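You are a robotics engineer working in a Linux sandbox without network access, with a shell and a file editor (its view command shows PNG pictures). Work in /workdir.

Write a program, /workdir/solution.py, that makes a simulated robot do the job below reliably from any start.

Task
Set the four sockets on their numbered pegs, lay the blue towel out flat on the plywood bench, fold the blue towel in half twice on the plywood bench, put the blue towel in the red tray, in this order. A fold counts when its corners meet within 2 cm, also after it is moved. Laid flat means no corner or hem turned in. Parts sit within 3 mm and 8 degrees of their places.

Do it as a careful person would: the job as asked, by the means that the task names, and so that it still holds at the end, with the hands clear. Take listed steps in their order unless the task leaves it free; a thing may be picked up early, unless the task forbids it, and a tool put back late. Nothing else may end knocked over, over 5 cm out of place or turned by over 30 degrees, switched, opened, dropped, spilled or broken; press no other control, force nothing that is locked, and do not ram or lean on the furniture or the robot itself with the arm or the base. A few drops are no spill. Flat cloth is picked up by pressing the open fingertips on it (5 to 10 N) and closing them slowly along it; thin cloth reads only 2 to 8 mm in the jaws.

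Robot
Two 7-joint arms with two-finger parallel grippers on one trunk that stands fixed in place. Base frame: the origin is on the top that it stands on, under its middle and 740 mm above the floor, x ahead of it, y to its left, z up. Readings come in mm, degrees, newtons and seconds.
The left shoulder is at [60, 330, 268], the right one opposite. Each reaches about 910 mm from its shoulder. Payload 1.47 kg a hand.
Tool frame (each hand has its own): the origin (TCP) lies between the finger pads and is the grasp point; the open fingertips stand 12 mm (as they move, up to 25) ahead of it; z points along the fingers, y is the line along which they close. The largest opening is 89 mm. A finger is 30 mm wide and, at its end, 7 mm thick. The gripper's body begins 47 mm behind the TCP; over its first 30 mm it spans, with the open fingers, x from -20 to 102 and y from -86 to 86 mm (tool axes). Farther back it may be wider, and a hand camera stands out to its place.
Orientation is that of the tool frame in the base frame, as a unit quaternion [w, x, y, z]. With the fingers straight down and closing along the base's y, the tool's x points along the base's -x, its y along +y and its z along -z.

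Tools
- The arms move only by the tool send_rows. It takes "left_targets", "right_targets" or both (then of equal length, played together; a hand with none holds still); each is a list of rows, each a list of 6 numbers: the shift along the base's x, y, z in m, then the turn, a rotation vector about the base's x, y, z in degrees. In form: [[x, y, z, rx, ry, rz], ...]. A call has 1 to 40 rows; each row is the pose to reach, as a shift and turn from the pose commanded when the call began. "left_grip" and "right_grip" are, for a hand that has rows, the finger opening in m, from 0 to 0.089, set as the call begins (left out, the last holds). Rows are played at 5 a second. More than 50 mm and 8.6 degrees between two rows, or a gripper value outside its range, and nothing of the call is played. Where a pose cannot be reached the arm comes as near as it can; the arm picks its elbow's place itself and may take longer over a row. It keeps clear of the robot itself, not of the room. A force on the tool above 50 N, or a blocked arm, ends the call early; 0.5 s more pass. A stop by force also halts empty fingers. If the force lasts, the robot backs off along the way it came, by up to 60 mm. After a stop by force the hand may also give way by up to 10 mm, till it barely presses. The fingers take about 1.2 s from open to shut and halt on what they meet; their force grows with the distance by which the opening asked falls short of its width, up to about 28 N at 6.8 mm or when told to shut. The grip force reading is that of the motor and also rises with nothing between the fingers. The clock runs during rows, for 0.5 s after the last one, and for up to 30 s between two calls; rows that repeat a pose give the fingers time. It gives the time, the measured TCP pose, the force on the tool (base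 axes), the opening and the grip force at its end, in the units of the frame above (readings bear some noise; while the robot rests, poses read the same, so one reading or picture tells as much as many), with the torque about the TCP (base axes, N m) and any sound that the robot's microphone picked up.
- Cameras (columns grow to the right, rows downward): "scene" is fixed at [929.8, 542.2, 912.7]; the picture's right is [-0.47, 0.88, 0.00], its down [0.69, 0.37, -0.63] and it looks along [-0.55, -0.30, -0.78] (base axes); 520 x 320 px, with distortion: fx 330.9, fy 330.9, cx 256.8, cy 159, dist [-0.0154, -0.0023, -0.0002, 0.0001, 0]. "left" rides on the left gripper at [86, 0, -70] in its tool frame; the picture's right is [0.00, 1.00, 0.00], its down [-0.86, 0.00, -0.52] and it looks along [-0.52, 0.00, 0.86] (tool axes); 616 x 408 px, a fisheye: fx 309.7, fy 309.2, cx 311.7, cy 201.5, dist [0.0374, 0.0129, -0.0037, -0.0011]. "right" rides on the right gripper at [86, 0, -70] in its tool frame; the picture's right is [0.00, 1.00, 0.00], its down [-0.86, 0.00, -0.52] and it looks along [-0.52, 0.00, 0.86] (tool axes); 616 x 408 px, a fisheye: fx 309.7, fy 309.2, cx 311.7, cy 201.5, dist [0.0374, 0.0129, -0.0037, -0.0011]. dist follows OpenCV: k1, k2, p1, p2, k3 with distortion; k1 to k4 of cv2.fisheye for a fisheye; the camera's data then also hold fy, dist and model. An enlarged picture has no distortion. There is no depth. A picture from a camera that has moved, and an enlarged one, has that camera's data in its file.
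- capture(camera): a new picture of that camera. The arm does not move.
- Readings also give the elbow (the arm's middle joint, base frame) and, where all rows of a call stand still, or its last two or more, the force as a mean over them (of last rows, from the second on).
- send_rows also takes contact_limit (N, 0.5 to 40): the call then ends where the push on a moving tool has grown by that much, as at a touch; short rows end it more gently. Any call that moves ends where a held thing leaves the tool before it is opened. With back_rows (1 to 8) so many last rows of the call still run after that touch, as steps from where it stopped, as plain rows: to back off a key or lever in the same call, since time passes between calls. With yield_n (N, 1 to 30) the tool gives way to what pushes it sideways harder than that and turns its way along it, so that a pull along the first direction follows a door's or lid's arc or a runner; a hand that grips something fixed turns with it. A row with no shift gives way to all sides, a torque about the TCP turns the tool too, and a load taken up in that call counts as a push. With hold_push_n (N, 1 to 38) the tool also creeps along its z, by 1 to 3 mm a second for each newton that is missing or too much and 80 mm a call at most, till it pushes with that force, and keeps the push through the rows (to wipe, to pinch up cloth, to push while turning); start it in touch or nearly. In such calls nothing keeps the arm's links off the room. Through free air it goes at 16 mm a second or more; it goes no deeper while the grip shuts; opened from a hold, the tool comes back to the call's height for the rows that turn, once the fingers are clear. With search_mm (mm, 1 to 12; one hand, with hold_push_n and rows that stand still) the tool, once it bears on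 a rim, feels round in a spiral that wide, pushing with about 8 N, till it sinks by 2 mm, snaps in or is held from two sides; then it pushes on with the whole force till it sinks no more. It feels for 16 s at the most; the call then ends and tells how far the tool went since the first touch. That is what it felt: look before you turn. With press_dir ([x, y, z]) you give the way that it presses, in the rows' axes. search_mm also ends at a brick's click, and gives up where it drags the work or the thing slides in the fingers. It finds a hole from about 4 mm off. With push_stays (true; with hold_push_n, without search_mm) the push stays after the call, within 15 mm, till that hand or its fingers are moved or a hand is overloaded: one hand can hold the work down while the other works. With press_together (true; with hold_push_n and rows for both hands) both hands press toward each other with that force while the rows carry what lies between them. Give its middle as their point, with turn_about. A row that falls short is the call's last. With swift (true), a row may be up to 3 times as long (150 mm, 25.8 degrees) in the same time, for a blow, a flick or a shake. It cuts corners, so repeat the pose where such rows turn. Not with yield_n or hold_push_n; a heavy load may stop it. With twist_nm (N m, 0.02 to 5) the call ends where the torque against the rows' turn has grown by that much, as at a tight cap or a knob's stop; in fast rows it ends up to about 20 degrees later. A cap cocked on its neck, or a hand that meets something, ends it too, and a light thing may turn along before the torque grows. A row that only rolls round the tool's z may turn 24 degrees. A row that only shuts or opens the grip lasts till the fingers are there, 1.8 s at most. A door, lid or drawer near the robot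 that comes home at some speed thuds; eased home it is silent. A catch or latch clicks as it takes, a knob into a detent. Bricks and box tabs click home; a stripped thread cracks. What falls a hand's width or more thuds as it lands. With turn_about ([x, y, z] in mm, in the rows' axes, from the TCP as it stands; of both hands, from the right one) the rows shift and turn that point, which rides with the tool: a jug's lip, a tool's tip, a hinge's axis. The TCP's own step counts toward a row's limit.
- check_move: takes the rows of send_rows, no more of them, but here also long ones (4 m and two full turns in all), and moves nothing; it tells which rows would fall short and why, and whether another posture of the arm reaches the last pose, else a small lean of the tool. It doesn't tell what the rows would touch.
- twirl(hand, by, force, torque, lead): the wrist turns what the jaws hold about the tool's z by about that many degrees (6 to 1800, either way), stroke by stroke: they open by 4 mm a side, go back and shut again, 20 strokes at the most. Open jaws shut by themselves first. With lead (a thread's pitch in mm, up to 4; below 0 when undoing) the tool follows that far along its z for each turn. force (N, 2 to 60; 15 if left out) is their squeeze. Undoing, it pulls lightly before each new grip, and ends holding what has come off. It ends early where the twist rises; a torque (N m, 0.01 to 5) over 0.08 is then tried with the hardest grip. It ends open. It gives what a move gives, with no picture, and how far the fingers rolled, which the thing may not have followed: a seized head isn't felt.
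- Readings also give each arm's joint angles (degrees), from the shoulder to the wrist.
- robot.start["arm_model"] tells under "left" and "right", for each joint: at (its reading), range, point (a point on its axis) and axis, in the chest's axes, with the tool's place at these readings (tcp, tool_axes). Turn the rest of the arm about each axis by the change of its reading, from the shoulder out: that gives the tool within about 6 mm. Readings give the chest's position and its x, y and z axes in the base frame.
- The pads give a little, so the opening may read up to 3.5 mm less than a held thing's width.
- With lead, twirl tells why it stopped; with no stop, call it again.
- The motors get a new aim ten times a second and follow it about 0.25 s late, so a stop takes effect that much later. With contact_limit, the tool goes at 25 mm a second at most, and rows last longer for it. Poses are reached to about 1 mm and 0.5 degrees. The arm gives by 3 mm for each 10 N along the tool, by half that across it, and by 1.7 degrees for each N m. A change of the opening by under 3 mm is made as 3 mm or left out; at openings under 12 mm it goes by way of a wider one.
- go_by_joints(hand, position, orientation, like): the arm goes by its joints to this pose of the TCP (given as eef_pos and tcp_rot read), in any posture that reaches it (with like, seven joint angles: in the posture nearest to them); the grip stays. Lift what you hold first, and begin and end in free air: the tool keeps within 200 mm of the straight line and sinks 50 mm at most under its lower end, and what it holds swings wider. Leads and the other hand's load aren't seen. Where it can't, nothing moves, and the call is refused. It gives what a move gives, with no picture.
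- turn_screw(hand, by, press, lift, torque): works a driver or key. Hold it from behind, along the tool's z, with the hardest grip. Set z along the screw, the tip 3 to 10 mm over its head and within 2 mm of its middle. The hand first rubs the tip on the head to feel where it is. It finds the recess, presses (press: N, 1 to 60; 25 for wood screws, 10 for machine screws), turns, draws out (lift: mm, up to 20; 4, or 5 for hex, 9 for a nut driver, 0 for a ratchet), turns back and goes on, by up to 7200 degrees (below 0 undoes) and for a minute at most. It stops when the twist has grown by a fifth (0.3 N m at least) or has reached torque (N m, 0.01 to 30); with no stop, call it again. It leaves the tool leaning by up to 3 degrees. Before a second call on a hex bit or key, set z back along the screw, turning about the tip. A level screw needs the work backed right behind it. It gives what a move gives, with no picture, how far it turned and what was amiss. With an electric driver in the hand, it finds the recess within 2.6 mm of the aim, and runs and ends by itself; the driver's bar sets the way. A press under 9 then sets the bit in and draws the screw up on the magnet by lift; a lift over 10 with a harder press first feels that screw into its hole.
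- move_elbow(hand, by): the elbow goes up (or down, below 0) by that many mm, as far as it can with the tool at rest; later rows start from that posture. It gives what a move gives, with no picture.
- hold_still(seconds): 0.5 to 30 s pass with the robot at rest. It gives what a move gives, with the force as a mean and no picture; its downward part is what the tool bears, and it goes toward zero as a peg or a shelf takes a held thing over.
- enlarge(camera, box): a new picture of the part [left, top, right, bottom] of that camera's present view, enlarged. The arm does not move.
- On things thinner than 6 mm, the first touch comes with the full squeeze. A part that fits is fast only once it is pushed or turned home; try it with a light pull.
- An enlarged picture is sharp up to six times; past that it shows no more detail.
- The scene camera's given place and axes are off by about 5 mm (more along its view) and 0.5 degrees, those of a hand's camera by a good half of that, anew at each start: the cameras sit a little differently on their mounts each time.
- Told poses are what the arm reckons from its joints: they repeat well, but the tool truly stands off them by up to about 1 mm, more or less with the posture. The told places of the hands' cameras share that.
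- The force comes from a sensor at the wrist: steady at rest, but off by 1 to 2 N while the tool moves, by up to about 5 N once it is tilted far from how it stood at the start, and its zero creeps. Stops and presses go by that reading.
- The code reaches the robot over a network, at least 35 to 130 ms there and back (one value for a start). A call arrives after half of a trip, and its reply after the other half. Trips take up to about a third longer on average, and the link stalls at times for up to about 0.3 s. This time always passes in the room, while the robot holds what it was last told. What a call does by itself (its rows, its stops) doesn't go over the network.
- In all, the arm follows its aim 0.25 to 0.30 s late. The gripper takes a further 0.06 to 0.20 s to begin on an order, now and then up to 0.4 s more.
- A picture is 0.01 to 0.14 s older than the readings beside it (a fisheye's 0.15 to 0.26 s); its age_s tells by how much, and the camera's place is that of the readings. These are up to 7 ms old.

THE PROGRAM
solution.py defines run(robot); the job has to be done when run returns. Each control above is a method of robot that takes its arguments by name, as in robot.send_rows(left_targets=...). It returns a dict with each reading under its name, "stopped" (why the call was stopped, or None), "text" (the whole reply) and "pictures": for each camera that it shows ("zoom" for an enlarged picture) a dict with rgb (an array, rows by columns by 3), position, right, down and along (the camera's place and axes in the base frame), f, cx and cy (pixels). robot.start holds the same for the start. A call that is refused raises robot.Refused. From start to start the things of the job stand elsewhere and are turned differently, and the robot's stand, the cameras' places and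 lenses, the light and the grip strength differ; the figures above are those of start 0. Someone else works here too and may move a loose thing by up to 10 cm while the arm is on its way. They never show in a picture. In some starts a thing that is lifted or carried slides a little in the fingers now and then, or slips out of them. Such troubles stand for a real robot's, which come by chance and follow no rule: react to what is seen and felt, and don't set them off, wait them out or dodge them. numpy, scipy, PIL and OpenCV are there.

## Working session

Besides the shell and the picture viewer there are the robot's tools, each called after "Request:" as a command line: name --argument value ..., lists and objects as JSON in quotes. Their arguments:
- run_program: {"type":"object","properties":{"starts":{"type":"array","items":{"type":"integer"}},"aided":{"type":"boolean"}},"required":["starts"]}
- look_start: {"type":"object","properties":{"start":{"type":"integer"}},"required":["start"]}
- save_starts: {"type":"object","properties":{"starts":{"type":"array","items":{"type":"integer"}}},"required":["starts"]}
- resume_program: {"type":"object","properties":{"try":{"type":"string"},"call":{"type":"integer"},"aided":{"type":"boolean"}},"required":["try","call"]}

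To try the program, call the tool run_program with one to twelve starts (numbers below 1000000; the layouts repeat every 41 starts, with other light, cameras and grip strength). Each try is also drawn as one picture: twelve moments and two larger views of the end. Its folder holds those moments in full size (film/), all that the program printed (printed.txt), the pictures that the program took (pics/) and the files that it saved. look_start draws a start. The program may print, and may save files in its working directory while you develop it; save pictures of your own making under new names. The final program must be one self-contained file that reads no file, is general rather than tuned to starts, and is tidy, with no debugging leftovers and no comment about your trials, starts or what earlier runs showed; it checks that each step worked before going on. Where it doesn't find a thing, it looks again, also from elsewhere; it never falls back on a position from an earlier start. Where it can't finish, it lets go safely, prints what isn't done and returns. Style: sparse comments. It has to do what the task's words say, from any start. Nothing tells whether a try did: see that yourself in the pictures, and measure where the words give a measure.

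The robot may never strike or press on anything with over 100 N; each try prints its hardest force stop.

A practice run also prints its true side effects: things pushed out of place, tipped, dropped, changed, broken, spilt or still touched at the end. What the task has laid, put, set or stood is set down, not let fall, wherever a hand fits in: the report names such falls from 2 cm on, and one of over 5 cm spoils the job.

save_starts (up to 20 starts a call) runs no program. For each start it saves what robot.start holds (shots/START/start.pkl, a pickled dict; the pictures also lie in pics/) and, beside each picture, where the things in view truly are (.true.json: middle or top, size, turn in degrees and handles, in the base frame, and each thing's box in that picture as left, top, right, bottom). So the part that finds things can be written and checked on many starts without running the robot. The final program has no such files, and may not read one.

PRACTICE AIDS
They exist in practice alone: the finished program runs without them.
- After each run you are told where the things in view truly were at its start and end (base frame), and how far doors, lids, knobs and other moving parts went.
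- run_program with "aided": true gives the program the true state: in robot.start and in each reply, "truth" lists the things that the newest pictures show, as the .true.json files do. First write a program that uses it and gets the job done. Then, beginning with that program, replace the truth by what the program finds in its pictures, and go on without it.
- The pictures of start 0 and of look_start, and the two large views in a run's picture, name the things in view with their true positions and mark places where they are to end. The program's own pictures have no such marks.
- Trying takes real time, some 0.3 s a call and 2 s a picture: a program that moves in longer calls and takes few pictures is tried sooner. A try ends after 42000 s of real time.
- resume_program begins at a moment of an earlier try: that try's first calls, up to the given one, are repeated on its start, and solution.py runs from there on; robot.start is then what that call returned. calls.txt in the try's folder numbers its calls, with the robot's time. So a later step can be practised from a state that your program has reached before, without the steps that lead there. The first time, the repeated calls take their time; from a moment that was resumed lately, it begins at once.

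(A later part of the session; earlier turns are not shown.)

```bash
cd /workdir && sed -n 520,650p src/towel.py; cat src/main.py; cat src/arms.py
```

```text
        self.release([keeper])

    def carryings(self, hand, packet, bite, tray):
        """Cost, goal, way up and way down for each way to hang the packet by its corners and draw it down into the tray."""
        arms, (yaw, lean), hold = self.arms, bite.attitude, packet.axes @ (bite.tip - packet.corner)
        slant, hang = heading(packet.axes @ lean), dist(hold, (SHORT / 2, LONG / 2))

        def stance(packet, back, z, yaw, lean):
            """The higher the hand, the more nearly plumb is the packet's diagonal."""
            share, askew = np.clip((z - 30) / (hang - 30), 0, 1), DIAGONAL - slant
            xy = packet.corner + hold @ packet.axes + back * packet.way(DIAGONAL)
            return self.aloft(hand, xy, z, yaw + share * packet.sense * askew,
                              (1 - share) * lean * packet.way(slant) + share * askew * packet.way(DIAGONAL - 90))

        up = [stance(packet, share * hang, z, yaw, np.linalg.norm(lean)) for share, z in ((0.05, 85), (0.3, 185), (0.8, hang + 60))]
        # Drawn in over the rim, the lowest corner cannot turn under.
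        descent = (hang + 80, hang + 60), (hang + 80, hang), (hang + 55, hang - 65), (hang - 50, hang - 95), (70, 80), (0, 28)
        for side, sense, lean in itertools.product((toward(tray.yaw), -toward(tray.yaw)), (1, -1), (50, 38)):
            axes = sense * across(side), side
            goal = Packet(tray.middle + 16 * toward(slant) @ axes, *axes)
            last = arms.easy_yaw(hand, tray.middle, heading(packet.axes @ toward(yaw) @ axes))
            down = [stance(goal, back, z, last, lean) for back, z in descent]
            cost = self.worst(hand, [down[0], down[-1]]) / 2 + min(30, self.worst(hand, down)) / 5 + abs(last - yaw) / 60
            # It hangs hollow toward its underside, and lands true only with that side up.
            yield cost + dist(down[-1][4:], 50 * goal.way(slant)) / 3 + 100 * (goal.sense == packet.sense), goal, up, down

    def way_round(self, hand, goal):
        """The hand's lean turns with it."""
        p = self.arms.aim[hand]
        a, b, turn = tips_of(p), tips_of(goal), goal[3] - p[3]
        return [on_tips(a + s * (b - a), b[2], p[3] + s * turn, turned((1 - s) * p[4:] + s * turned(goal[4:], -turn), s * turn))
                for s in np.linspace(0, 1, 7)[1:]]

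    def dangle(self, hand, z=HIGH, turn=0):
        """Lets the towel hang from level fingers, high over the open bench."""
        way = turn - 80 * self.worker.side(hand)
        return on_tips(self.spot, z, way, 95 * toward(way))

    def find_tail(self, hand, tip):
        """Goes round the hanging towel's lower end, camera down. Gives nothing if that is out of view."""
        arms, views = self.arms, []
        yaws = self.worker.side(hand) * np.array([97, 67, 37]) - np.clip(tip[1], -40, 40) / 5
        for yaw in yaws[::1 if abs(arms.aim[hand][3]) > 55 else -1]:
            arms.attempt({hand: [beside(tip - 28 * UP, yaw, 60, 160)]}, grips={hand: OPEN})
            sights = low_points(self.eyes.look(hand), tip[:2])
            if sights:
                views.append(sights)
                tail = Tail(views, tip)
                tip = np.clip(tail.tip, at(self.spot - 130, LOW), at(self.spot + 130, LOW + 170))
            elif not views:
                break
        return tail if len(views) > 1 and dist(tail.tip, tip) < 1 else None

    def close_on(self, hand, tail, opening):
        """Comes up from below, the pads as nearly along the corner's plane as may be. Tells whether it holds."""
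        arms, options = self.arms, []
        for yaw in self.worker.side(hand) * np.arange(20, 101, 5):
            way = [beside(tail.hold - 45 * UP, yaw, 85, 130), beside(tail.hold - 45 * UP, yaw, 108, 60), beside(tail.hold, yaw, 108, 5)]
            askew = abs(wrap(yaw - tail.plane, 180))
            if askew < 33 and dist(beside(tail.hold, yaw, 0, 377)[:2], arms.shoulder[hand][:2]) > 250:
                options.append((askew ** 2 + (abs(yaw) - 55) ** 2 / 5, way))
        for _, way in cheapest(options):
            if arms.possible({hand: way}):
                arms.move(hand, *way[:2], grip=opening)
                arms.move(hand, way[2], speed=90)
                arms.grip(hand, 0)
                if arms.width(hand) > HELD:
                    self.holding[hand] = Spot(tail.hold, 0, corner=True)
                    return True
                arms.move(hand, way[0], grip=OPEN)
                break
        return False

    def catch(self, hand, opening):
        """Hangs the towel up and takes its lowest corner flat between the other hand's pads, which leaves no crease."""
        arms, free = self.arms, other(hand)
        heights = itertools.cycle((HIGH, 760, 660) if self.holding[hand].corner else (670, 590, 760, HIGH))
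        z, turns, tip = next(heights), [0], at(self.spot, LOW + 50)
        if arms.astray(free) or dist(arms.aim[free][:2], self.spot) < 150 or arms.aim[free][2] < 280:
            self.worker.park(free)
        if arms.aim[hand][2] < 200:
            arms.move(hand, arms.here(hand, z=200))
        for _ in range(9):
            if len(turns) > 1 or dist(arms.aim[hand], self.dangle(hand, z, turns[0])) > 1:
                arms.move(hand, *(self.dangle(hand, z, turn) for turn in turns), speed=200)
                arms.wait(1)
            self.check_hold()
            tail, turn = self.find_tail(free, tip), turns[-1]
            if not tail:
                z, turns, tip = next(heights), [turn], at(self.spot, LOW + 50)
                arms.attempt({free: [beside(tip, 60 * self.worker.side(free), 60, 220)]})
            elif tail.doubt < 3.5 and self.close_on(free, tail, opening):
                return
            else:
                askew = 55 * self.worker.side(free) - tail.plane
                more = min((t - turn for t in range(-45, 46, 5) if abs(t - turn) > 18), key=lambda t: abs(wrap(askew - t, 180)))
                turns = np.linspace(turn, turn + more, 5)
                tip = at(self.spot, 0) + Rotation.from_euler("z", more, degrees=True).apply(tail.tip - at(self.spot, 0))
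        self.let_go()
        raise Trouble("no corner was caught")

    def level(self, upper):
        """Brings both holds side by side, fingers down, by turning the line between them. Tells how long that was."""
        arms, lower, side = self.arms, other(upper), self.worker.side(upper)
        length = dist(arms.aim[upper][:3], arms.aim[lower][:3])
        radius = max(85, 0.4 * length)
        half = radius * toward(90 * side)
        arms.follow({upper: [pose(self.spot + 0.8 * half, 340 + radius, 0, 45 * toward(-50 * side)), pose(self.spot + half, 340, 90 * side)],
                     lower: [beside(at(self.spot - 0.7 * half, 340), -75 * side, 55, 0), pose(self.spot - half, 340, -90 * side)]}, speed=200)
        self.check_hold()
        return length

    def keep_one(self):
        """After a mishap: lets go with all but one hand that is worth going on with, and names it."""
        arms = self.arms
        aloft = [hand for hand, spot in self.holding.items() if arms.width(hand) > 1 and (arms.pos(hand)[2] > 90 or spot.caught)]
        for hand in [hand for hand in self.holding if hand not in aloft[:1]]:
            self.release([hand])
        return aloft[0] if aloft else None

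    def let_go(self):
        """Puts down whatever is still held, in the open."""
        arms, hand = self.arms, self.keep_one()
        if hand and arms.pos(hand)[2] > 90:
            way = unit(self.centre - arms.shoulder[other(hand)][:2])
            arms.attempt({hand: [self.aloft(hand, self.centre + t * way, z, arms.azimuth(hand, self.centre))
                                 for t, z in ((-60, 520), (70, 40))]}, speed=200)
        if hand:
            self.release([hand])
        for hand in HANDS:
            arms.withdraw(hand, HOVER)
def run(robot):
    worker = Worker(robot)
    steps = [("setting the sockets on their pegs", SocketSetter(worker).set_all),
             ("laying out, folding and stowing the towel", TowelFolder(worker).do_all)]
    try:
        while steps:
            steps[0][1]()
            del steps[0]
    except Trouble as trouble:
        print(f"Not done: {'; '.join(name for name, _ in steps)} ({trouble}).")
    for hand in HANDS:
        with contextlib.suppress(Trouble):
            worker.park(hand)
def fingertip(opening):
    return 25 - 13 * (opening / OPEN) ** 2.6


def hand_points(opening):
    """The hand's outside, in tool axes."""
    steps = ((0, 0), (7, 0), (7, 9), (13, 19), (13, 32), (23, 42), (38, 58))
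    fingers = [(x, side * (opening / 2 + out), fingertip(opening) - back)
               for x in np.linspace(-15, 15, 5) for out, back in steps for side in (1, -1)]
    blocks = (((-20, 20), (-45, -15, 15, 45), (-47,)), ((-38, 38), (-45, -15, 15, 45), (-70, -100, -150, -210)),
              ((-72,), (-25, 0, 25), (-85, -105, -125)), ((55, 75, 102), (-18, 0, 18), (-52, -85)))
    return np.array(fingers + [p for block in blocks for p in itertools.product(*block)], float)


def hand_gap(a, b):
    if dist(a[:3], b[:3]) > 480:
        return math.inf
    return spatial.distance.cdist(*(p[:3] + tool_rot(p).apply(hand_points(40)) for p in (a, b))).min()


def turn_rate(a, b):
    """By how much the tool would turn from a to b at its highest rate on the way."""
    rots = [tool_rot(p) for p in np.linspace(a, b, 13)]
    return 12 * math.degrees(max((r * s.inv()).magnitude() for r, s in zip(rots, rots[1:])))


class Arms:
    """Both arms in absolute terms. Yaw is not wrapped, so that it follows the last joint."""

    def __init__(self, robot):
        self.robot = robot
        self.now = {}
        self.aim = {}
        self.moving = False
        self.note(robot.start)
        model = robot.start["arm_model"]
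        self.shoulder = {h: np.array(model[h]["point"][0]) + robot.start["chest position"] for h in HANDS}
        for hand in HANDS:
            sign = -np.sign(model[hand]["axis"][0][2])
            self.aim[hand] = pose(self.pos(hand), 0, self.azimuth(hand, self.pos(hand)) + sign * self.joints(hand)[6])
            self.settle(hand)

    def note(self, reply):
        self.now.update({k: v for k, v in reply.items() if k != "pictures"})
        return reply

    def pos(self, hand):
        return np.array(self.now[hand + "_eef_pos"], float)

    def rot(self, hand):
        w, x, y, z = self.now[hand + "_tcp_rot"]
        return Rotation.from_quat([x, y, z, w])

    def force(self, hand):
        return np.array(self.now[hand + "_wrist_force"], float)

    def width(self, hand):
        return float(self.now[hand + "_grip_width"])

    def joints(self, hand):
        return np.array(self.now[hand + "_joint angles"], float)

    def outward(self, hand, xy):
        return unit(np.asarray(xy[:2]) - self.shoulder[hand][:2])

    def azimuth(self, hand, xy):
        return heading(self.outward(hand, xy))

    def radius(self, hand, xy):
        return dist(xy[:2], self.shoulder[hand][:2])

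    def wrist(self, hand, p):
        """Where the wrist comes to stand, from the shoulder."""
        return p[:3] + swing(p[4:]).apply(at(-76 * self.outward(hand, p), 247)) - self.shoulder[hand]

    def stretch(self, hand, p):
        wrist = self.wrist(hand, p)
        if wrist[2] < 0 and math.hypot(*wrist[:2]) < 300:
            wrist[2] = 0
        return float(np.linalg.norm(wrist))

    def twist(self, hand, p):
        """About how far the last joint stands from its middle, with the elbow up."""
        wrist, plain = self.wrist(hand, p), p[3] - self.azimuth(hand, p)
        span = np.linalg.norm(wrist)
        dip = math.acos(min(1, (span ** 2 + FOREARM ** 2 - UPPER_ARM ** 2) / (2 * FOREARM * span))) - math.asin(wrist[2] / span)
        forearm = at(math.cos(dip) * unit(wrist[:2]), -math.sin(dip))
        return abs(plain + wrap(heading(tool_rot(p).apply(forearm, inverse=True)) - plain))

    def strain(self, hand, p):
        """How awkward a pose is for the arm."""
        twist, stretch = self.twist(hand, p), self.stretch(hand, p)
        apart = min(self.radius(other(hand), p[:3] + swing(p[4:]).apply(UP * back)) for back in (80, 247))
        if twist > 205 or not 130 < stretch < 665 or apart < 228 or abs(heading(self.wrist(hand, p))) > 135:
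            return math.inf
        excess = ((twist - 150) / 8, (190 - stretch) / 25, (stretch - 570) / 40, (280 - apart) / 30)
        return (twist / 100) ** 2 + sum(max(0, e) ** 2 for e in excess) + math.hypot(*p[4:]) / 30

    def reaching(self, hand, xy, z, yaw=None):
        """Fingers as nearly down as the arm's length allows."""
        yaw = self.aim[hand][3] if yaw is None else yaw
        out = self.outward(hand, xy)
        sense = 1 if self.stretch(hand, pose(xy, z, yaw)) > 400 else -1
        for lean in range(0, 64, 3):
            p = pose(xy, z, yaw, sense * lean * out)
            if 190 < self.stretch(hand, p) < 620:
                break
        return p

    def settle(self, hand):
        """Take the measured pose as the commanded one."""
        self.aim[hand] = pose_of(self.pos(hand), self.rot(hand), self.aim[hand][3])

    def easy_yaw(self, hand, xy, yaw, period=360.0):
        """The equivalent of yaw that keeps the last joint nearest its middle."""
        middle = self.azimuth(hand, xy)
        return middle + wrap(yaw - middle, period)

    def here(self, hand, xy=None, z=None, yaw=None, lean=None):
        now = self.aim[hand]
        return pose(now if xy is None else xy, now[2] if z is None else z,
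                    now[3] if yaw is None else yaw, now[4:] if lean is None else lean)

    def rows(self, hand, poses):
        """Past half a turn the rotation vector grows on instead of flipping."""
        start, turn, rows = self.aim[hand], np.zeros(3), []
        for p in poses:
            short = (tool_rot(p) * tool_rot(start).inv()).as_rotvec(degrees=True)
            turn = min(short, short - 360 * unit(short), key=lambda v: dist(v, turn))
            rows.append(np.r_[(p[:3] - start[:3]) / 1000, turn].tolist())
        return rows

    def send(self, tracks, grips=None, **options):
        """One call; tracks maps a hand to its poses, row by row. Tells whether it was cut short."""
        for hand, poses in tracks.items():
            options[hand + "_targets"] = self.rows(hand, poses)
        for hand, opening in (grips or {}).items():
            options[hand + "_grip"] = float(np.clip(opening, 0, OPEN)) / 1000
        try:
            reply = self.note(self.robot.send_rows(**options))
        except self.robot.Refused as refusal:
            raise Trouble("a move was refused") from refusal
        self.moving = True
        halt = reply["stopped"] or next((key for key in reply if "out of reach" in key), None)
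        for hand, poses in tracks.items():
            self.aim[hand] = np.array(poses[-1], float)
            if halt or "hold_push_n" in options:
                self.settle(hand)
        return halt

    def tracks(self, ways, speed):
        """Rows through the way points of each hand, leg by leg in step."""
        here = {h: self.aim[h] for h in ways}
        tracks = {h: [] for h in ways}
        for leg in range(len(next(iter(ways.values())))):
            count = 0
            for h in ways:
                step = ways[h][leg] - here[h]
                sinking = step[2] < 0 and ways[h][leg][2] < 130
                count = max(count, math.ceil(np.linalg.norm(step[:3]) / min(speed / 5, 48) - 0.01),
                            math.ceil(-step[2] / 18 - 0.01) * sinking,
                            math.ceil(turn_rate(here[h], ways[h][leg]) / 8.3 - 0.01))
            for h in ways:
                tracks[h] += list(np.linspace(here[h], ways[h][leg], count + 1)[1:])
                here[h] = ways[h][leg]
        return {h: t or [ways[h][-1]] for h, t in tracks.items()}

    def way(self, hand, goal, z, start=None):
        """Up to height z, round the arm's own foot, and down."""
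        start = self.aim[hand] if start is None else start
        a, b = raised(start, max(0, z - start[2])), raised(goal, max(0, z - goal[2]))
        points, first, last = [a], self.azimuth(hand, a), self.azimuth(hand, b)
        nearest = min(self.radius(hand, p) for p in np.linspace(a, b, 11))
        if nearest < 220 and abs(last - first) > 30:
            for share in np.linspace(0, 1, 2 + int(abs(last - first) / 30))[1:-1]:
                radius = max(230, (1 - share) * self.radius(hand, a) + share * self.radius(hand, b))
                xy = self.shoulder[hand][:2] + radius * toward(first + share * (last - first))
                points.append(np.r_[xy, (a + share * (b - a))[2:]])
        return points + [b, goal]

    def withdraw(self, hand, z):
        """Up to height z; where that is barred, back along the fingers or away from the robot."""
        for _ in range(4):
            p = self.aim[hand]
            if p[2] > z - 3 or not self.attempt({hand: [self.here(hand, z=z)]}):
                return
            p = self.aim[hand]
            for way in (swing(p[4:]).apply(UP), at(unit(p[:2]), 1), at(self.outward(hand, p), 1),
                        at(self.outward(other(hand), p), 0.3)):
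                steps = [p + np.r_[d * way, 0, 0, 0] for d in (10, 20, 30)]
                if self.possible({hand: steps}) and not self.attempt({hand: steps[-1:]}):
                    break

    def astray(self, hand):
        """Whether the upper arm has rolled so far that rows may soon lead nowhere."""
        return abs(self.joints(hand)[2]) > 65

    def lift_elbow(self, hand):
        if self.astray(hand):
            with contextlib.suppress(self.robot.Refused):
                self.note(self.robot.move_elbow(hand=hand, by=200))

    def unwind(self, hand, goal, like):
        self.withdraw(hand, 220)
        x, y, z, w = tool_rot(goal).as_quat()
        try:
            self.note(self.robot.go_by_joints(hand=hand, position=goal[:3].tolist(), orientation=[w, x, y, z], like=like))
        except self.robot.Refused:
            return
        self.aim[hand], self.moving = goal, True
        self.settle(hand)

    def clashes(self, tracks):
        """Whether these rows bring one hand against the other."""
        least = min(12, hand_gap(*self.aim.values()) - 2)
        return any(hand_gap(*row) < least for row in zip(*(tracks.get(h, itertools.repeat(self.aim[h])) for h in HANDS)))

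    def possible(self, ways):
        if self.clashes(self.tracks(ways, 240)):
            return False
        here = {h: self.aim[h] for h in ways}
        tracks = {h: [] for h in ways}
        for leg in zip(*ways.values()):
            if all(np.allclose(p, here[h]) for h, p in zip(ways, leg)):
                continue
            count = 1 + int(max(np.abs(p - here[h])[3:].sum() for h, p in zip(ways, leg)) / 60)
            for h, p in zip(ways, leg):
                tracks[h] += list(np.linspace(here[h], p, count + 1)[1:])
                here[h] = p
        if not any(tracks.values()):
            return True
        picks = np.unique(np.linspace(0, max(map(len, tracks.values())) - 1, 40).round().astype(int))
        try:
            reply = self.robot.check_move(**{h + "_targets": self.rows(h, np.array(t)[picks]) for h, t in tracks.items()})
        except self.robot.Refused:
            return False
        return not any("fall short" in key for key in reply)

    def attempt(self, ways, speed=240.0, grips=None, **options):
        tracks = self.tracks(ways, speed)
        if self.clashes(tracks):
            return "the hands would touch"
        while True:
            total = len(next(iter(tracks.values())))
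            count = 1
            while count < min(40, total) and all(
                    np.abs(t[count][3:] - self.aim[h][3:]).sum() < 170 for h, t in tracks.items()):
                count += 1
            halt = self.send({h: t[:count] for h, t in tracks.items()}, grips, **options)
            if halt or count == total:
                return halt
            tracks, grips = {h: t[count:] for h, t in tracks.items()}, None

    def follow(self, ways, **options):
        halt = self.attempt(ways, **options)
        if halt:
            raise Trouble("a move was cut short: " + halt)

    def move(self, hand, *way, grip=None, **options):
        self.follow({hand: list(way)}, grips=None if grip is None else {hand: grip}, **options)

    def grip(self, hands, opening, rows=1, **options):
        hands = [hands] if isinstance(hands, str) else hands
        self.send({h: [self.aim[h]] * rows for h in hands}, {h: opening for h in hands}, **options)

    def wait(self, seconds):
        self.note(self.robot.hold_still(seconds=seconds))
        self.moving = False
```

```bash
cd /workdir && cat src/cloth.py; cat t.sh mk.sh; cat exp/full.py exp/e30.py; cat sum.py
```

```text
LONG, SHORT = 450.0, 292.0
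TRAY = np.array([310.0, 240.0])


class Tip:
    """A corner of an outline, from the stretch of outline round it."""

    def __init__(self, line, index):
        self.xy = line[index]
        self.ways = [line.take(index + sense * np.arange(240), 0, mode="wrap") for sense in (1, -1)]
        arms = [way[4:31] for way in self.ways]
        self.sides = [unit(arm[-8:].mean(0) - arm[:8].mean(0)) for arm in arms]
        self.inward = unit(self.sides[0] + self.sides[1])
        self.angle = (heading(self.sides[1]) - heading(self.sides[0])) % 360
        self.flaw = abs(self.angle - 90) / 4 + max(
            np.abs((arm - self.xy) @ across(side)).max() for arm, side in zip(arms, self.sides))


class Hem:
    """One side of a square corner, as far as it is seen to run straight."""

    def __init__(self, tip, side):
        self.tip, self.way = tip, tip.ways[side]
        k = 25
        while k < 228 and unit(self.way[k + 10] - self.way[k]) @ unit(self.way[k] - tip.xy) > 0.87:
            k += 1
        self.along, self.free = unit(self.way[k] - tip.xy), dist(self.way[k + 3], tip.xy)
        self.inside = across(self.along) * (1 - 2 * side)

    def place(self, along, inside):
        return self.tip.xy + along * self.along + inside * self.inside

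    def shadow(self, picture):
        """How plainly a dark line runs on where the hem leaves the outline, as it does over a lower layer."""
        along, inside = np.meshgrid(self.free + np.arange(6, 90, 1.5), np.arange(-13, 14), indexing="ij")
        points = np.dstack([self.place(along[..., None], inside[..., None]), np.full(along.shape, 3)])
        light = ndimage.gaussian_filter(np.log(picture.sample(points, picture.light.sum(2)) + 1), (3, 1.3))
        cloth = ndimage.minimum_filter(picture.sample(points, clothy(picture).astype(np.uint8)), 5)
        dip = np.clip((light[:, :-14] + light[:, 14:]) / 2 - light[:, 7:-7], -0.06, 0.06)
        return (dip * cloth[:, :-14] * cloth[:, 14:]).mean(0).max()


class Sheet:
    """The towel's outline as seen from above, counter-clockwise in steps of 2 mm."""

    def __init__(self, bench, pictures, near, z=2.0, half=480, step=2.0):
        grid = Grid(near, half, step)
        points = grid.points(z)
        blue, best = np.zeros(grid.shape, np.float32), np.zeros(grid.shape)
        for picture in pictures:
            cloth = clothy(picture)
            clear = (cloth | woody(picture) | dyed(picture, 0)).astype(np.uint8)
            clear = cv2.morphologyEx(clear, cv2.MORPH_CLOSE, np.ones((7, 7)))
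            clear[:235 if picture.model == "fisheye" else None] = 1
            weight = (picture.sample(points, clear.astype(np.float32)) > 0.99) / np.linalg.norm(points - picture.pos, axis=2)
            blue = np.where(weight > best, picture.sample(points, cloth.astype(np.float32)), blue)
            best = np.maximum(best, weight)
        mask = (blue > 0.5) & ~bench.lookup(bench.wall, points)
        mask = cv2.morphologyEx(mask.astype(np.uint8), cv2.MORPH_CLOSE, np.ones((3, 3)))
        contours = cv2.findContours(mask, cv2.RETR_EXTERNAL, cv2.CHAIN_APPROX_NONE)[0]
        contours = [c for c in contours if cv2.contourArea(c) * step ** 2 > 1200 and bench.lookup(bench.top, grid.xy(c)).any()]
        if not contours:
            raise Trouble("the towel is not in sight")
        contour = max(contours, key=cv2.contourArea)[::-1, 0]
        self.picture, self.grid, self.unseen = pictures[-1], grid, ndimage.binary_dilation(best == 0, np.ones((5, 5)), border_value=1)
        self.hidden = grid.xy(contour[self.unseen[contour[:, 1], contour[:, 0]]])
        line = ndimage.gaussian_filter1d(grid.xy(contour), 1.0, axis=0, mode="wrap")
        line = np.r_[line, line[:1]]
        run = np.r_[0, np.cumsum(np.linalg.norm(np.diff(line, axis=0), axis=1))]
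        self.line = np.column_stack([np.interp(np.arange(0, run[-1], 2), run, v) for v in line.T])
        self.polygon = self.line.astype(np.float32)
        self.area = cv2.contourArea(self.polygon)
        box = cv2.boxPoints(cv2.minAreaRect(self.polygon)).astype(float)
        self.box = box if dist(box[0], box[1]) > dist(box[1], box[2]) else np.roll(box, 1, 0)
        self.middle, self.axis = box.mean(0), unit(self.box[1] - self.box[0])

        a, b = (np.roll(self.line, k, 0) - self.line for k in (-14, 14))
        angles = (np.arctan2(b[:, 1], b[:, 0]) - np.arctan2(a[:, 1], a[:, 0])) % (2 * math.pi)
        sharp = (angles == ndimage.minimum_filter1d(angles, 21, mode="wrap")) & (angles < 2.45)
        self.tips = [Tip(self.line, i) for i in np.flatnonzero(sharp)]

    def depth(self, xy):
        """How far inside the outline a point lies."""
        return cv2.pointPolygonTest(self.polygon, (float(xy[0]), float(xy[1])), True)

    def nearest(self, xy):
        return self.line[np.argmin(np.linalg.norm(self.line - xy, axis=1))]

    def slide(self, seen, *places):
        """By how much the outline round these places lies elsewhere in a later view."""
        near = (spatial.distance.cdist(self.line, places).min(1) < 70) & ~seen.grid.lookup(seen.unseen, self.line)
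        if near.sum() < 10:
            raise Trouble("the towel does not lie as expected")
        points, tree = self.line[near], spatial.cKDTree(seen.line)
        shift = np.zeros(2)
        for _ in range(40):
            gaps, nearest = tree.query(points + shift)
            shift += np.average(seen.line[nearest] - points - shift, 0, 1 / (8 + gaps))
        if np.median(gaps) > 4 or np.linalg.norm(shift) > 30:
            raise Trouble("the towel does not lie as expected")
        return shift

    def hems(self, flaw, free):
        """Those that run from sound, plainly seen corners."""
        tips = [tip for tip in self.tips if tip.flaw < flaw and all(dist(tip.xy, xy) > 10 for xy in self.hidden)]
        return [hem for hem in (Hem(tip, side) for tip in tips for side in (0, 1)) if hem.free > free]

    def covered(self, hem, picture):
        """Whether another hem crosses over this one."""
        return any(dist(h.place(h.free, 0), hem.place(hem.free, 0)) < 30 and h.shadow(picture) > max(0.012, hem.shadow(picture))
                   for h in self.hems(25, 25))

    def ends(self):
        """The tips that reach farthest into the corners of the outline's box; each two share a long side."""
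        ways = [unit(unit(c - self.box[i - 1]) + unit(c - self.box[i - 3])) for i, c in enumerate(self.box)]
        return [Tip(self.line, np.argmax(self.line @ way)) for way in ways]

    def corners(self):
        return np.array([tip.xy for tip in self.ends()])

    def frame(self, length, width):
        """The corners of the rectangle of this size that fits best, minding stray corners little."""
        seen, weights = self.corners() @ [1, 1j], np.ones(4)
        ideal = (np.array([-1, 1, 1, -1]) * length + 1j * np.array([-1, -1, 1, 1]) * width) / 2
        for _ in range(20):
            shape = ideal - np.average(ideal, weights=weights)
            turn = (weights * seen * shape.conj()).sum()
            fit = np.average(seen, weights=weights) + shape * turn / abs(turn)
            weights = 1 / (abs(fit - seen) + 4)
        return np.column_stack([fit.real, fit.imag])

    def misfit(self, length, width):
        """By how much the outline departs from a rectangle of this size."""
        frame = self.frame(length, width)
        local = (self.line - frame.mean(0)) @ np.array([unit(frame[1] - frame[0]), unit(frame[3] - frame[0])]).T
        rim = (abs(local) - [length / 2, width / 2]).max(1)
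        return float(max(np.linalg.norm(frame - self.corners(), axis=1).max(), abs(rim).max()))

    def streak(self, xy):
        """How dark the darkest streak round this place is; ridges and stray hems show so."""
        points = np.array([p for p in Grid(xy, 100, 3).points(4).reshape(-1, 3) if dist(p[:2], xy) < 100 and self.depth(p) > 10])
        light = np.log1p(self.picture.sample(points[None], cv2.GaussianBlur(self.picture.light.sum(2), (0, 0), 2)))[0]
        return np.percentile(points @ np.linalg.lstsq(points, light, rcond=None)[0] - light, 97)

    def faults(self):
        """For each corner of the open towel, how far it is from lying flat: up to 1 passes."""
        corners = self.corners()
        short = [LONG - 8, SHORT - 6] * 2 - np.linalg.norm(np.roll(corners, -1, 0) - corners, axis=1)
        rim = np.abs([cv2.pointPolygonTest(np.float32(corners), xy.tolist(), True) for xy in self.line])
        owners = spatial.distance.cdist(corners, self.line).argmin(0)
        flaws, dents = np.array([(tip.flaw, rim[owners == k].max(initial=0)) for k, tip in enumerate(self.ends())]).T
        return np.max([np.maximum(short, np.roll(short, 1)), dents, 1.2 * flaws], 0) / 13 + (flaws + dents) / 200


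class Sight:
    """The line of sight to a hanging corner, and the slopes of its two edges."""

    def __init__(self, picture, mask, tip):
        self.eye, self.ray = picture.pos, unit(tip - picture.pos)
        self.right = at(unit(across(self.ray)), 0)
        self.up = np.cross(self.ray, self.right)
        angles = np.radians(np.arange(-80, 81, 2))
        ring = tip + 22 * (np.outer(np.sin(angles), self.right) + np.outer(np.cos(angles), self.up))
        covered = angles[picture.sample(ring[None], mask)[0] > 0]
        self.slopes = covered[[0, -1]] if len(covered) else np.zeros(2)

    def short(self, tip):
        """Seen edge on, a corner ends too soon."""
        return (self.eye - tip) @ self.up

    def misfit(self, tip):
        short = self.short(tip)
        return [(self.eye - tip) @ self.right / (2 + max(0, short) / 3), short / (9 if short > 0 else 1.5)]


def low_points(picture, near):
    """The lowest points of the towel that hangs near this place, seen from a little below."""
    blue = cv2.GaussianBlur(picture.tint @ np.float32([-1, 1]), (0, 0), 1)
    dark = -np.log((cv2.GaussianBlur(picture.light[..., 0], (0, 0), 0.7) + 3) / 100)
    likely = (blue + 0.4 * dark > 0.65) & (blue > 0.6)
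    likely[240:, abs(np.arange(picture.w) - picture.c[0]) > 95] = False
    core = ndimage.binary_opening(likely & (blue > 0.8), np.ones((3, 3)))
    mask = ndimage.binary_dilation(core, iterations=60, mask=likely).astype(np.uint8)
    upright = Grid((0, picture.pos[2] + 135), (180, 130), 1).points()
    points = at(near, 0) + upright[..., :1] * at(across(unit(picture.pos[:2] - near)), 0) + upright[..., 1:2] * UP
    labels = ndimage.label(picture.sample(points, mask))[0]
    body = labels == 1 + np.argmax(np.bincount(labels.ravel(), minlength=2)[1:])
    if body.sum() < 500 or body[0].any():
        return []
    bottom = np.where(body.any(0), body.argmax(0), 999)
    lows, count = ndimage.label((bottom == ndimage.minimum_filter1d(bottom, 31)) & (bottom < bottom.min() + 35))
    columns = [int(np.median(np.flatnonzero(lows == k + 1))) for k in range(count)]
    return [Sight(picture, mask, points[bottom[u], u]) for u in sorted(columns, key=lambda u: bottom[u])[:3]]


class Tail:
    """The square corner that best explains some sights: its tip, a point just inside it and the heading of its plane."""

    def __init__(self, views, near):
        def fit(sights):
            def misfit(tip):
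                return np.r_[np.ravel([s.misfit(tip) for s in sights]), (tip[:2] - near[:2]) / 80]

            return optimize.least_squares(misfit, near, loss="soft_l1"), sights

        found, sights = min(map(fit, itertools.product(*views)), key=lambda f: f[0].cost + f[0].x[2] / 15)
        self.tip, self.doubt = found.x, found.cost
        tilts = range(-40, 41, 8)
        guesses = np.array(list(itertools.product(range(0, 180, 5), tilts, tilts, (29, 37, 45))))
        turns, half = Rotation.from_euler("ZXY", guesses[:, :3], degrees=True), np.radians(guesses[:, 3])
        hems = np.array([turns.apply(np.c_[side * np.sin(half), 0 * half, np.cos(half)]) for side in (1, -1)])
        cost = (((guesses[:, 1:] - [0, 0, 45]) / [15, 15, 8]) ** 2).sum(1)
        for s in sights:
            slopes = np.sort(np.arctan2(hems @ s.right, hems @ s.up), axis=0).T
            errors = slopes - (s.slopes if s.short(self.tip) < 6 else slopes.mean(1, keepdims=True))
            cost += 3 * np.log1p((errors / 0.2) ** 2).sum(1)
        best = np.argmin(cost)
        self.plane, self.hold = guesses[best, 0], self.tip + 19 * unit(hems[:, best].sum(0))
        self.guess, self.cost = guesses[best], cost[best]


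class Tray:
    """The rectangle that best parts red from plywood."""

    def __init__(self, pictures, near):
        grid = Grid(near, 360, 3)
        red = sum(p.sample(grid.points(24), dyed(p, 0).astype(np.float32) - woody(p)) for p in pictures)
        offsets = Grid((0, 0), 225, 3).points()[..., :2]
        best = -math.inf
        for yaw in range(0, 180, 2):
            self.middle, self.yaw = np.zeros(2), yaw
            gap = self.gap(offsets)
            score = cv2.filter2D(red, -1, -np.sign(gap) * np.where(abs(gap) < 20, 1, 0.2 * (gap < 0)))
            if score.max() > best:
                best, found = score.max(), (grid.xy(np.unravel_index(score.argmax(), score.shape)[::-1]), yaw)
        self.middle, self.yaw = found
        self.sure = best > 1500

    def gap(self, xy):
        """How far outside the rim these points lie."""
        e = toward(self.yaw)
        return (abs((xy - self.middle) @ np.array([e, across(e)]).T) - TRAY / 2).max(-1)
#!/bin/bash
cd /workdir; ./b.sh src/cloth.py src/towel.py src/folder.py src/dbg.py src/dbg2.py "$@"
cd /workdir/tmp && python3 -c "import sys; sys.path.insert(0, '/workdir'); import solution" && echo built
#!/bin/bash
# usage: mk.sh file...  (concatenate into solution.py)
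cd /workdir
: > solution.py
for f in "$@"; do cat $f >> solution.py; printf '\n\n' >> solution.py; done
python3 -m py_compile solution.py
TMAX = 880
def run(robot):
    W = Worker(robot)
    try:
        SocketSetter(W).set_all()
        log(f"[{W.arms.now['t']} #{_n[0]}] STEP sockets done")
        TowelFolder(W).do_all()
        log("STEP DONE")
    except (Trouble, SystemError) as e:
        log("TROUBLE end", e); print("TROUBLE", e)
    log("END", W.arms.now["t"])
def _step(cls, *names):
    for name in names:
        def w(f, name=name):
            def g(self, *a, **k):
                log(f"[{self.arms.now['t']} #{_n[0]}] STEP {name}")
                try:
                    return f(self, *a, **k)
                except Trouble as e:
                    log(f"[{self.arms.now['t']} #{_n[0]}] TROUBLE in {name}: {e}"); raise
            return g
        setattr(cls, name, w(cls.__dict__[name]))
_step(TowelFolder, "gather", "take_peak", "spread", "fold", "stow"); _step(ClothHands, "catch", "unpinch", "flatten", "smooth")
def _watch(cls, *names):
    for name in names:
        def w(f, name=name):
            def g(self, *a, **k):
                try:
                    return f(self, *a, **k)
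                except Trouble as e:
                    log(f"[{self.arms.now['t']} #{_n[0]}] TROUBLE in {name}: {e}"); raise
            return g
        setattr(cls, name, w(cls.__dict__[name]))
_watch(TowelFolder, "look"); _watch(ClothHands, "take"); _watch(SocketSetter, "step")
_look3 = TowelFolder.look
def _look4(self):
    if self.arms.now["t"] > TMAX: raise SystemError("late")
    return _look3(self)
TowelFolder.look = _look4
TMAX = 9999
_ho = ClothHands.hoist
def _ho2(self, *a, **k):
    r = _ho(self, *a, **k); A = self.arms; snap(A, (*self.line()[0], a[0] / 2), 280); gaps(A, "   HANG"); return r
ClothHands.hoist = _ho2
import sys,re,glob
# sum.py run-prefix : one line per run of the steps and looks
for d in sorted(sum((glob.glob(f'runs/{a}*') for a in sys.argv[1:]),[])):
    out=[]; L=open(d+'/log.txt').read().split('\n')
    for i,l in enumerate(L):
        m=re.search(r'#(\d+)\] LOOK Sheet\(area ([\d.]+).*misfit \[(\d+), (\d+), (\d+)\]',l)
        if m:
            g=re.search(r'\]\] ([\d.]+) ([\d.]+) 01.*\[(.*)\]',L[i+1]); mis=min(map(int,m.groups()[2:]))
            gs=[int(x) for x in g.group(3).split(',')] if g else []
            out.append(f"#{m.group(1)}:{float(m.group(2)):.0f}%"+(f"/f{max(map(float,l.split('faults')[1].strip(' []').split()))}" if float(m.group(2))>85 and 'faults' in l else f"/m{mis}" if mis<30 else "")+(f"/g{[x for x in gs if x<70]}".replace(' ','') if mis<22 and any(x<70 for x in gs) else ""))
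        elif 'STEP' in l:
            s=l.split('STEP ')[1]
            if not out or out[-1]!=s: out.append(s if 'sockets' not in s else 'S@'+l[1:].split('.')[0])
        elif 'TROUBLE' in l:
            s='!'+l.split('TROUBLE')[1].split(':',1)[-1].strip().replace('the towel','T')[:48]+'!'
            if not out or out[-1]!=s: out.append(s)
        elif l.startswith('END'): out.append(l)
    print(d[5:], ' '.join(out).replace('catch take_peak','M').replace('gather ','G'))
```

```bash
cd /workdir && ls runs | tail -30; python3 sum.py 123; cat src/dbg.py src/dbg2.py; cat exp/e51.py exp/e63.py exp/e78.py
```

```text
118_start3
119_start0
119_start1
119_start12
119_start13
119_start17
119_start20
119_start21
119_start26
119_start3
119_start6
119_start7
119_start9
120_start3
121_start3
122_start3
123_start45
123_start46
123_start49
123_start51
123_start52
123_start54
123_start55
123_start64
123_start70
123_start71
123_start80
123_start9
124_start46
125_start46
123_start45 S@208 #34:26% GM M unpinch #54:98%/f1.1 flatten #56:98%/f0.6 fold !a move was cut short: left hand out of reach, ap! #59:98%/f0.7 fold #63:25%/m6/g[16,19,19,18,7,4] stow #67:26%/m6/g[21,19,12,29,8,10] GM M unpinch !end late! END 980.3
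123_start46 S@137 #27:25% GM unpinch #40:97%/f0.7 fold #44:26%/m6/g[22,13,7,29,8,17] stow #48:26%/m5/g[24,22,22,25,2,3] DONE END 507.0
123_start49 S@118 #27:22% GM M unpinch #43:96%/f3.4 spread unpinch #46:98%/f2.1 flatten #48:98%/f2.0 flatten #50:98%/f2.0 flatten #52:98%/f2.2 spread unpinch #55:99%/f2.3 flatten #57:99%/f2.1 flatten #59:99%/f2.4 flatten !T is out of reach! #60:99%/f2.2 spread unpinch #63:99%/f1.7 flatten #65:99%/f2.2 flatten #67:99%/f2.4 flatten !T is out of reach! #68:99%/f2.2 spread unpinch #71:98%/f1.8 flatten #73:98%/f2.3 flatten #75:98%/f2.2 flatten #77:98%/f1.7 GM M unpinch !end late! END 1086.7
123_start51 S@180 #30:24% GM M M unpinch #57:94%/f3.9 spread !T slipped! GM !T slipped! GM unpinch #76:93%/f2.6 flatten #78:98%/f0.6 fold !end late! END 917.1
123_start52 S@127 #27:24% GM unpinch #40:97%/f0.7 fold #44:26%/m10/g[5,36,35,25,27,31] GM unpinch #54:85% spread !T slipped! GM M unpinch #69:93%/f3.0 spread !T slipped! GM unpinch !end late! END 951.5
123_start54 S@117 #27:25% GM M unpinch #44:54% GM M unpinch #61:91%/f2.7 flatten #63:92%/f2.7 flatten #65:93%/f2.5 flatten #67:94%/f2.5 spread !T slipped! GM M M unpinch !end late! END 994.4
123_start55 S@204 #30:25% GM M unpinch #53:97%/f0.7 fold #57:26%/m6/g[11,19,30,12,16,20] GM unpinch #71:74% spread !T slipped! GM unpinch !end late! END 931.0
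123_start64 S@140 #30:25% !a move was cut short: right hand out of reach, a! #32:25% GM M unpinch #46:96%/f1.3 flatten #48:99%/f0.6 fold #52:25%/m7/g[16,7,10,19,7,16] stow #56:25%/m4/g[6,2,14,11,12,12] DONE END 605.7
123_start70 S@116 #27:26% GM M unpinch #44:96%/f3.0 spread unpinch #47:94%/f1.5 flatten #49:94%/f1.5 flatten #51:95%/f1.3 fold !there is no room for T! #54:18% Gcatch !no corner was caught! #65:17% Gcatch !no corner was caught! #76:32% Gcatch !no corner was caught! #87:21% GM unpinch !end late! END 1008.7
123_start71 S@132 #27:26% GM M M unpinch #54:65% GM M unpinch #74:95%/f2.5 flatten #76:95%/f0.9 fold #80:26%/m10/g[10,35,37,20,27,29] GM M M unpinch !end late! END 1070.1
123_start80 S@141 #27:25% GM M M M unpinch #55:93%/f2.8 flatten #57:95%/f0.6 fold #61:25%/m8/g[34,2,18,24,20,24] stow !the corners were missed! #65:24%/m13/g[28,3,18,24,21,25] stow #69:25%/m10/g[27,2,12,18,13,20] GM unpinch !end late! END 967.4
123_start9 S@213 #37:24% GM !T slipped! GM !T slipped! GM M unpinch #77:87%/f5.2 spread unpinch #80:98%/f1.5 flatten #82:98%/f0.6 fold #86:26%/m5/g[7,13,22,20,15,23] GM unpinch !end late! END 1041.7
import pickle, time
np.set_printoptions(suppress=True, precision=1, linewidth=250)
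_n = [0]
_log = open("log.txt", "a")
def log(*a):
    print(*a, file=_log, flush=True)
def keep(name, obj):
    _n[0] += 1
    if isinstance(obj, Picture):
        obj = obj.data
    pickle.dump(obj, open(f"{_n[0]:03d}_{name}.pkl", "wb"))
def truth(A, word):
    return [t for t in A.now.get("truth", []) if word in t["name"]]
def brief(A, hand, tag=""):
    log(tag, hand[0], "t", A.now["t"], A.pos(hand), A.aim[hand][3:].round(), "F", A.force(hand), "w", A.width(hand), A.now[hand+"_grip_force"], "q", A.joints(hand).round().astype(int), "ez", A.now[hand+"_elbow"][2])
def towel_truth(A, tag=""):
    for t in truth(A, "towel"):
        log(tag, "towel", np.array(t["own_corners"]).astype(int).tolist(), t["lies_open"], t["top_z"])
def snap(A, centre=(380, 120, 50), half=330, name="s"):
    if not hasattr(A, "scene0"):
        A.scene0 = Picture(A.robot.start["pictures"]["scene"]) if "scene" in A.robot.start.get("pictures", {}) else Picture(A.robot.capture(camera="scene")["pictures"]["scene"])
    p = A.scene0
    uv = p.project(np.array(centre, float)); r = half * p.f[0] / dist(centre, p.pos)
    z = A.note(A.robot.enlarge(camera="scene", box=[int(k) for k in (max(0, uv[0]-r), max(0, uv[1]-r), min(p.w, uv[0]+r), min(p.h, uv[1]+r))]))
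    towel_truth(A, name)
    return z
def corners(A):
    return np.array(truth(A, "towel")[0]["own_corners"])
def bench_xy(A, u, v):
    b = [t for t in A.robot.start["truth"] if "bench" in t["name"]][0]
    e = toward(b["yaw"])
    return np.array(b["top"][:2]) + u*e + v*across(e)
_take = Eyes.take
def _keep_take(self, hand, box=None):
    P = _take(self, hand, box); A = self.arms
    if hand == "scene":
        keep("scene", dict(P.data, truth=A.now.get("truth"), hand=hand, t=A.now["t"], error=self.error.get(hand), wood=self.wood.get(hand))); return P
    keep(hand + ("_zoom" if box else ""), dict(P.data, truth=A.now.get("truth"), tcp=A.pos(hand), aim=A.aim[hand].copy(), hand=hand, width=A.width(hand), t=A.now["t"], error=self.error.get(hand), wood=self.wood.get(hand)))
    return P
Eyes.take = _keep_take
def _fmt(v):
    if isinstance(v, Socket): return f"S{v.k}({v.foot.round(1)} tilt {v.tilt:.1f} yaw {v.yaw():.1f})"
    if isinstance(v, Rail): return f"Rail({v.middle.round(1)} {v.yaw:.1f} {v.lift:.1f})"
    if isinstance(v, (Picture,)): return "P"
    if isinstance(v, np.ndarray): return str(v.round(1)) if v.size < 13 else "arr"
    if isinstance(v, (list, tuple)): return "(" + ", ".join(_fmt(x) for x in v[:8]) + ")"
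    if isinstance(v, dict): return "{" + ", ".join(f"{k}: {_fmt(x)}" for k, x in v.items()) + "}"
    if isinstance(v, float): return f"{v:.2f}"
    return str(v)[:110] if isinstance(v, (str, int, bool, np.generic, type(None))) else type(v).__name__
_A = []
def trace(cls, *names, args=True):
    for name in names:
        def wrap_(f, name=name):
            def g(*a, **k):
                t0 = time.process_time()
                r = f(*a, **k)
                log(f"[{_A[0].now['t'] if _A else 0} #{_n[0]} cpu{time.process_time()-t0:.1f}] {name}", _fmt(a[1:]) if args else "", "->", _fmt(r))
                return r
            return g
        f = cls.__dict__[name]
        setattr(cls, name, staticmethod(wrap_(f.__func__)) if isinstance(f, staticmethod) else wrap_(f))
_init = Arms.__init__
def _init2(self, robot):
    _A.append(self); _init(self, robot)
    self.robot = _Spy(robot)
_why = [""]
class _Spy:
    def __init__(self, robot): self._r = robot
    def __getattr__(self, k): return getattr(self._r, k)
    def check_move(self, **k):
        r = self._r.check_move(**k); t = r["text"]; _why[0] = t[t.find("(") + 1:][:70].replace("\n", " "); return r
Arms.__init__ = _init2
_send = Arms.send
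def _send2(self, tracks, grips=None, **o):
    r = _send(self, tracks, grips, **o)
    if r or o or grips:
        for h in tracks: brief(self, h, f"   {'HALT ' + r[:150] if r else ''} {grips or ''} {o or ''}")
    for h in tracks:
        if self.now[h + "_elbow"][2] < 330: log("LOW ELBOW", h, self.now[h + "_elbow"], self.joints(h))
    return r
Arms.send = _send2
_possible = Arms.possible
def _possible2(self, ways):
    r = _possible(self, ways)
    if not r: log("   impossible", {h: _fmt(w[-1]) for h, w in ways.items()}, _why[0])
    return r
Arms.possible = _possible2
trace(SocketSetter, "choose", "held", "look_from", "locate")
trace(Socket, "find"); trace(Rail, "refined", args=False)
def gaps(A, tag=""):
    if not truth(A, "towel"): return
    C = corners(A); log(tag, "T", C.astype(int).tolist(), truth(A, "towel")[0]["lies_open"], truth(A, "towel")[0]["top_z"], "01,23,03,12,02,13:", [round(dist(C[i], C[j])) for i, j in ((0, 1), (2, 3), (0, 3), (1, 2), (0, 2), (1, 3))])
_f0 = _fmt
def _fmt(v):
    if isinstance(v, Tip): return f"Tip({v.xy.round()} a{v.angle:.0f} f{v.flaw:.0f})"
    if isinstance(v, Sheet): return f"Sheet(area {v.area / 1314:.1f} box {dist(*v.box[:2]):.0f}x{dist(*v.box[1:3]):.0f} hid {len(v.hidden)} {' '.join(_fmt(t)[3:] for t in v.tips)})"
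    if isinstance(v, Hem): return f"Hem({v.tip.xy.round()} {heading(v.along):.0f} free {v.free:.0f})"
    if isinstance(v, Overhang): return f"Over({v.keeper} skew {v.skew} edge {v.edge.round()} near {v.near.round()} far {v.far.round()})"
    if isinstance(v, Landing): return f"Land({v.end.round()} {v.angle} n {v.n.round(1)})"
    if isinstance(v, Tray): return f"Tray({v.middle.round()} {v.yaw} {v.sure})"
    return _f0(v)
_look = TowelFolder.look
def _look2(self):
    s = _look(self); log(f"[{self.arms.now['t']} #{_n[0]}] LOOK", _fmt(s), "misfit", [round(s.misfit(*d)) for d in ((450, 292), (292, 225), (225, 146))], "faults", s.faults().round(1)); gaps(self.arms); return s
TowelFolder.look = _look2
_tray = Tray.__init__
def _tray2(self, *a):
    _tray(self, *a); log("TRAY", _fmt(self), [(t["top"], t["yaw"]) for t in truth(_A[0], "tray") if "top" in t])
Tray.__init__ = _tray2
SNAP = [True]
def _snapper(cls, name, z=80):
    f = cls.__dict__[name]
    def g(self, *a, **k):
        r = f(self, *a, **k)
        if SNAP[0]: snap(self.arms, (*self.centre, z), 380)
        return r
    setattr(cls, name, g)
trace(ClothHands, "lay", "take", "hoist", args=False); trace(Arms, "unwind")
_ov = TowelFolder.overhead
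def _ov2(self, xy, z):
    r = _ov(self, xy, z)
    if z == 260: log(f"[{self.arms.now['t']} #{_n[0]} cpu0] peek"); gaps(self.arms, "   PEEK")
    return r
TowelFolder.overhead = _ov2
import os
def start_towel(robot, plan=True):
    W = Worker(robot); B = W.bench; F = TowelFolder(W)
    for h in HANDS: W.arms.withdraw(h, 120)
    W.arms.note(robot.capture(camera="scene"))
    b = [t for t in W.arms.now["truth"] if "bench" in t["name"]][0]; e = toward(b["yaw"])
    cam = robot.capture(camera="scene")["pictures"]["scene"]["position"]
    name = "/workdir/tmp/state_%d_%d_%d.pkl" % tuple(cam)
    B.rail = Rail(np.array(b["top"][:2]) - 402 * e - 140 * across(e), b["yaw"] + 90)
    B.sockets = {k: Socket(k, at(B.rail.peg(k), 12)) for k in range(4)}
    if os.path.exists(name):
        bench, eyes, lens, tray = pickle.load(open(name, "rb"))
        B.__dict__.update(bench); W.eyes.error, W.eyes.wood = eyes; W.eyes.lens = {h: Picture(d) for h, d in lens.items()}
        F.tray = Tray.__new__(Tray); F.tray.__dict__.update(tray); F.hands.map_room(F.tray)
        C = corners(W.arms)[:, :2]; F.near, F.axis = C.mean(0), toward(90)
        if plan: F.plan_folds()
        return F
    F.begin()
    pickle.dump(({k: v for k, v in B.__dict__.items() if isinstance(v, np.ndarray)}, (W.eyes.error, W.eyes.wood), {h: p.data for h, p in W.eyes.lens.items()}, F.tray.__dict__), open(name, "wb"))
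    return F
def raw(A, hand, half=45, point=None):
    rot = A.rot(hand); q = rot.inv().apply((tips_of(A.aim[hand]) if point is None else point) - A.pos(hand)) - CAMERA_AT
    c = CAMERA_AXES @ q; r = math.hypot(*c[:2]); uv = c[:2] / r * math.atan2(r, c[2]) * 312 + [310, 202]; k = min(200, max(52, half * 310 / np.linalg.norm(q)))
    uv = np.clip(uv, k, [616 - k, 408 - k])
    if A.moving: A.wait(0.5)
    A.note(A.robot.enlarge(camera=hand, box=[int(v) for v in (uv[0] - k, uv[1] - k, uv[0] + k, uv[1] + k)]))
def quick(robot):
    W = Worker(robot); H = ClothHands(W); return W.arms, H
_f1 = _fmt
def _fmt(v):
    if isinstance(v, Tail): return f"Tail({v.tip.round()} d{v.doubt:.1f} {v.guess} c{v.cost:.0f})"
    return _f1(v)
trace(ClothHands, "find_tail", "tauten", "level", args=False)
_ft = ClothHands.find_tail
def _ft2(self, *a):
    r = _ft(self, *a)
    if truth(self.arms, "towel"): C = corners(self.arms); log("    TAIL", C[np.argsort(C[:, 2])[:2]].astype(int).tolist(), "hold z", max(self.arms.aim[h][2] for h in HANDS).round())
    return r
ClothHands.find_tail = _ft2
def _after(cls, name, z=30, half=260):
    f = cls.__dict__[name]
    def g(self, *a, **k):
        try:
            return f(self, *a, **k)
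        finally:
            A = self.arms; snap(A, (*corners(A).mean(0)[:2], z) if truth(A, "towel") else (380, 0, z), half); gaps(A, "   " + name)
    setattr(cls, name, g)
_after(ClothHands, "turn_over"); _after(TowelFolder, "find_pairs")
_fp = TowelFolder.find_pairs
def _fp2(self, place):
    log("   pairs planned", place.near, place.far); _fp(self, place); log("   pairs found", place.near, place.far)
TowelFolder.find_pairs = _fp2
trace(TowelFolder, "find_edge"); _after(ClothHands, "bite"); _after(TowelFolder, "carry")
_g0 = gaps
_P = []
def gaps(A, tag=""):
    _g0(A, tag)
    if truth(A, "towel"):
        C = corners(A)[:, :2]; c = np.array(truth(A, "towel")[0]["centre"][:2])
        if dist(C[0], C[2]) < 70 and _P:
            s = _P[0].sense; n = toward(heading(c - C.mean(0)) + s * 33); out = -s * across(n)
            log("   REL (out,n) nearUp nearLow farLow farUp", ((C[_P[1]] - C.mean(0)) @ np.array([out, n]).T).round().astype(int).tolist(), "MAX", round(spatial.distance.pdist(corners(A)).max()))
_fp3 = TowelFolder.find_pairs
def _fp4(self, place):
    _fp3(self, place); C = corners(self.arms); far = sorted(np.argsort(C[:, :2] @ place.out)[:2], key=lambda i: C[i, 2]); order = [3 - far[1], 3 - far[0], far[0], far[1]]
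    _P[:] = [place, order]; B = np.array([place.out, place.n]).T
    log("   REL once near", ((C[order[:2], :2] - place.near) @ B).round().tolist(), "far", ((C[order[2:], :2] - place.far) @ B).round().tolist())
TowelFolder.find_pairs = _fp4
_rel = ClothHands.release
def _rel2(self, hands, *a):
    if a:
        A = self.arms; snap(A, tips_of(A.aim[hands[0]]), 150); gaps(A, "   prerelease")
    return _rel(self, hands, *a)
ClothHands.release = _rel2
_so = ClothHands.slip_out
def _so2(self, hand):
    A = self.arms; snap(A, tips_of(A.aim[hand]), 220); gaps(A, "   preslip"); return _so(self, hand)
ClothHands.slip_out = _so2
trace(Sheet, "streak"); trace(TowelFolder, "well_folded", args=False)
```

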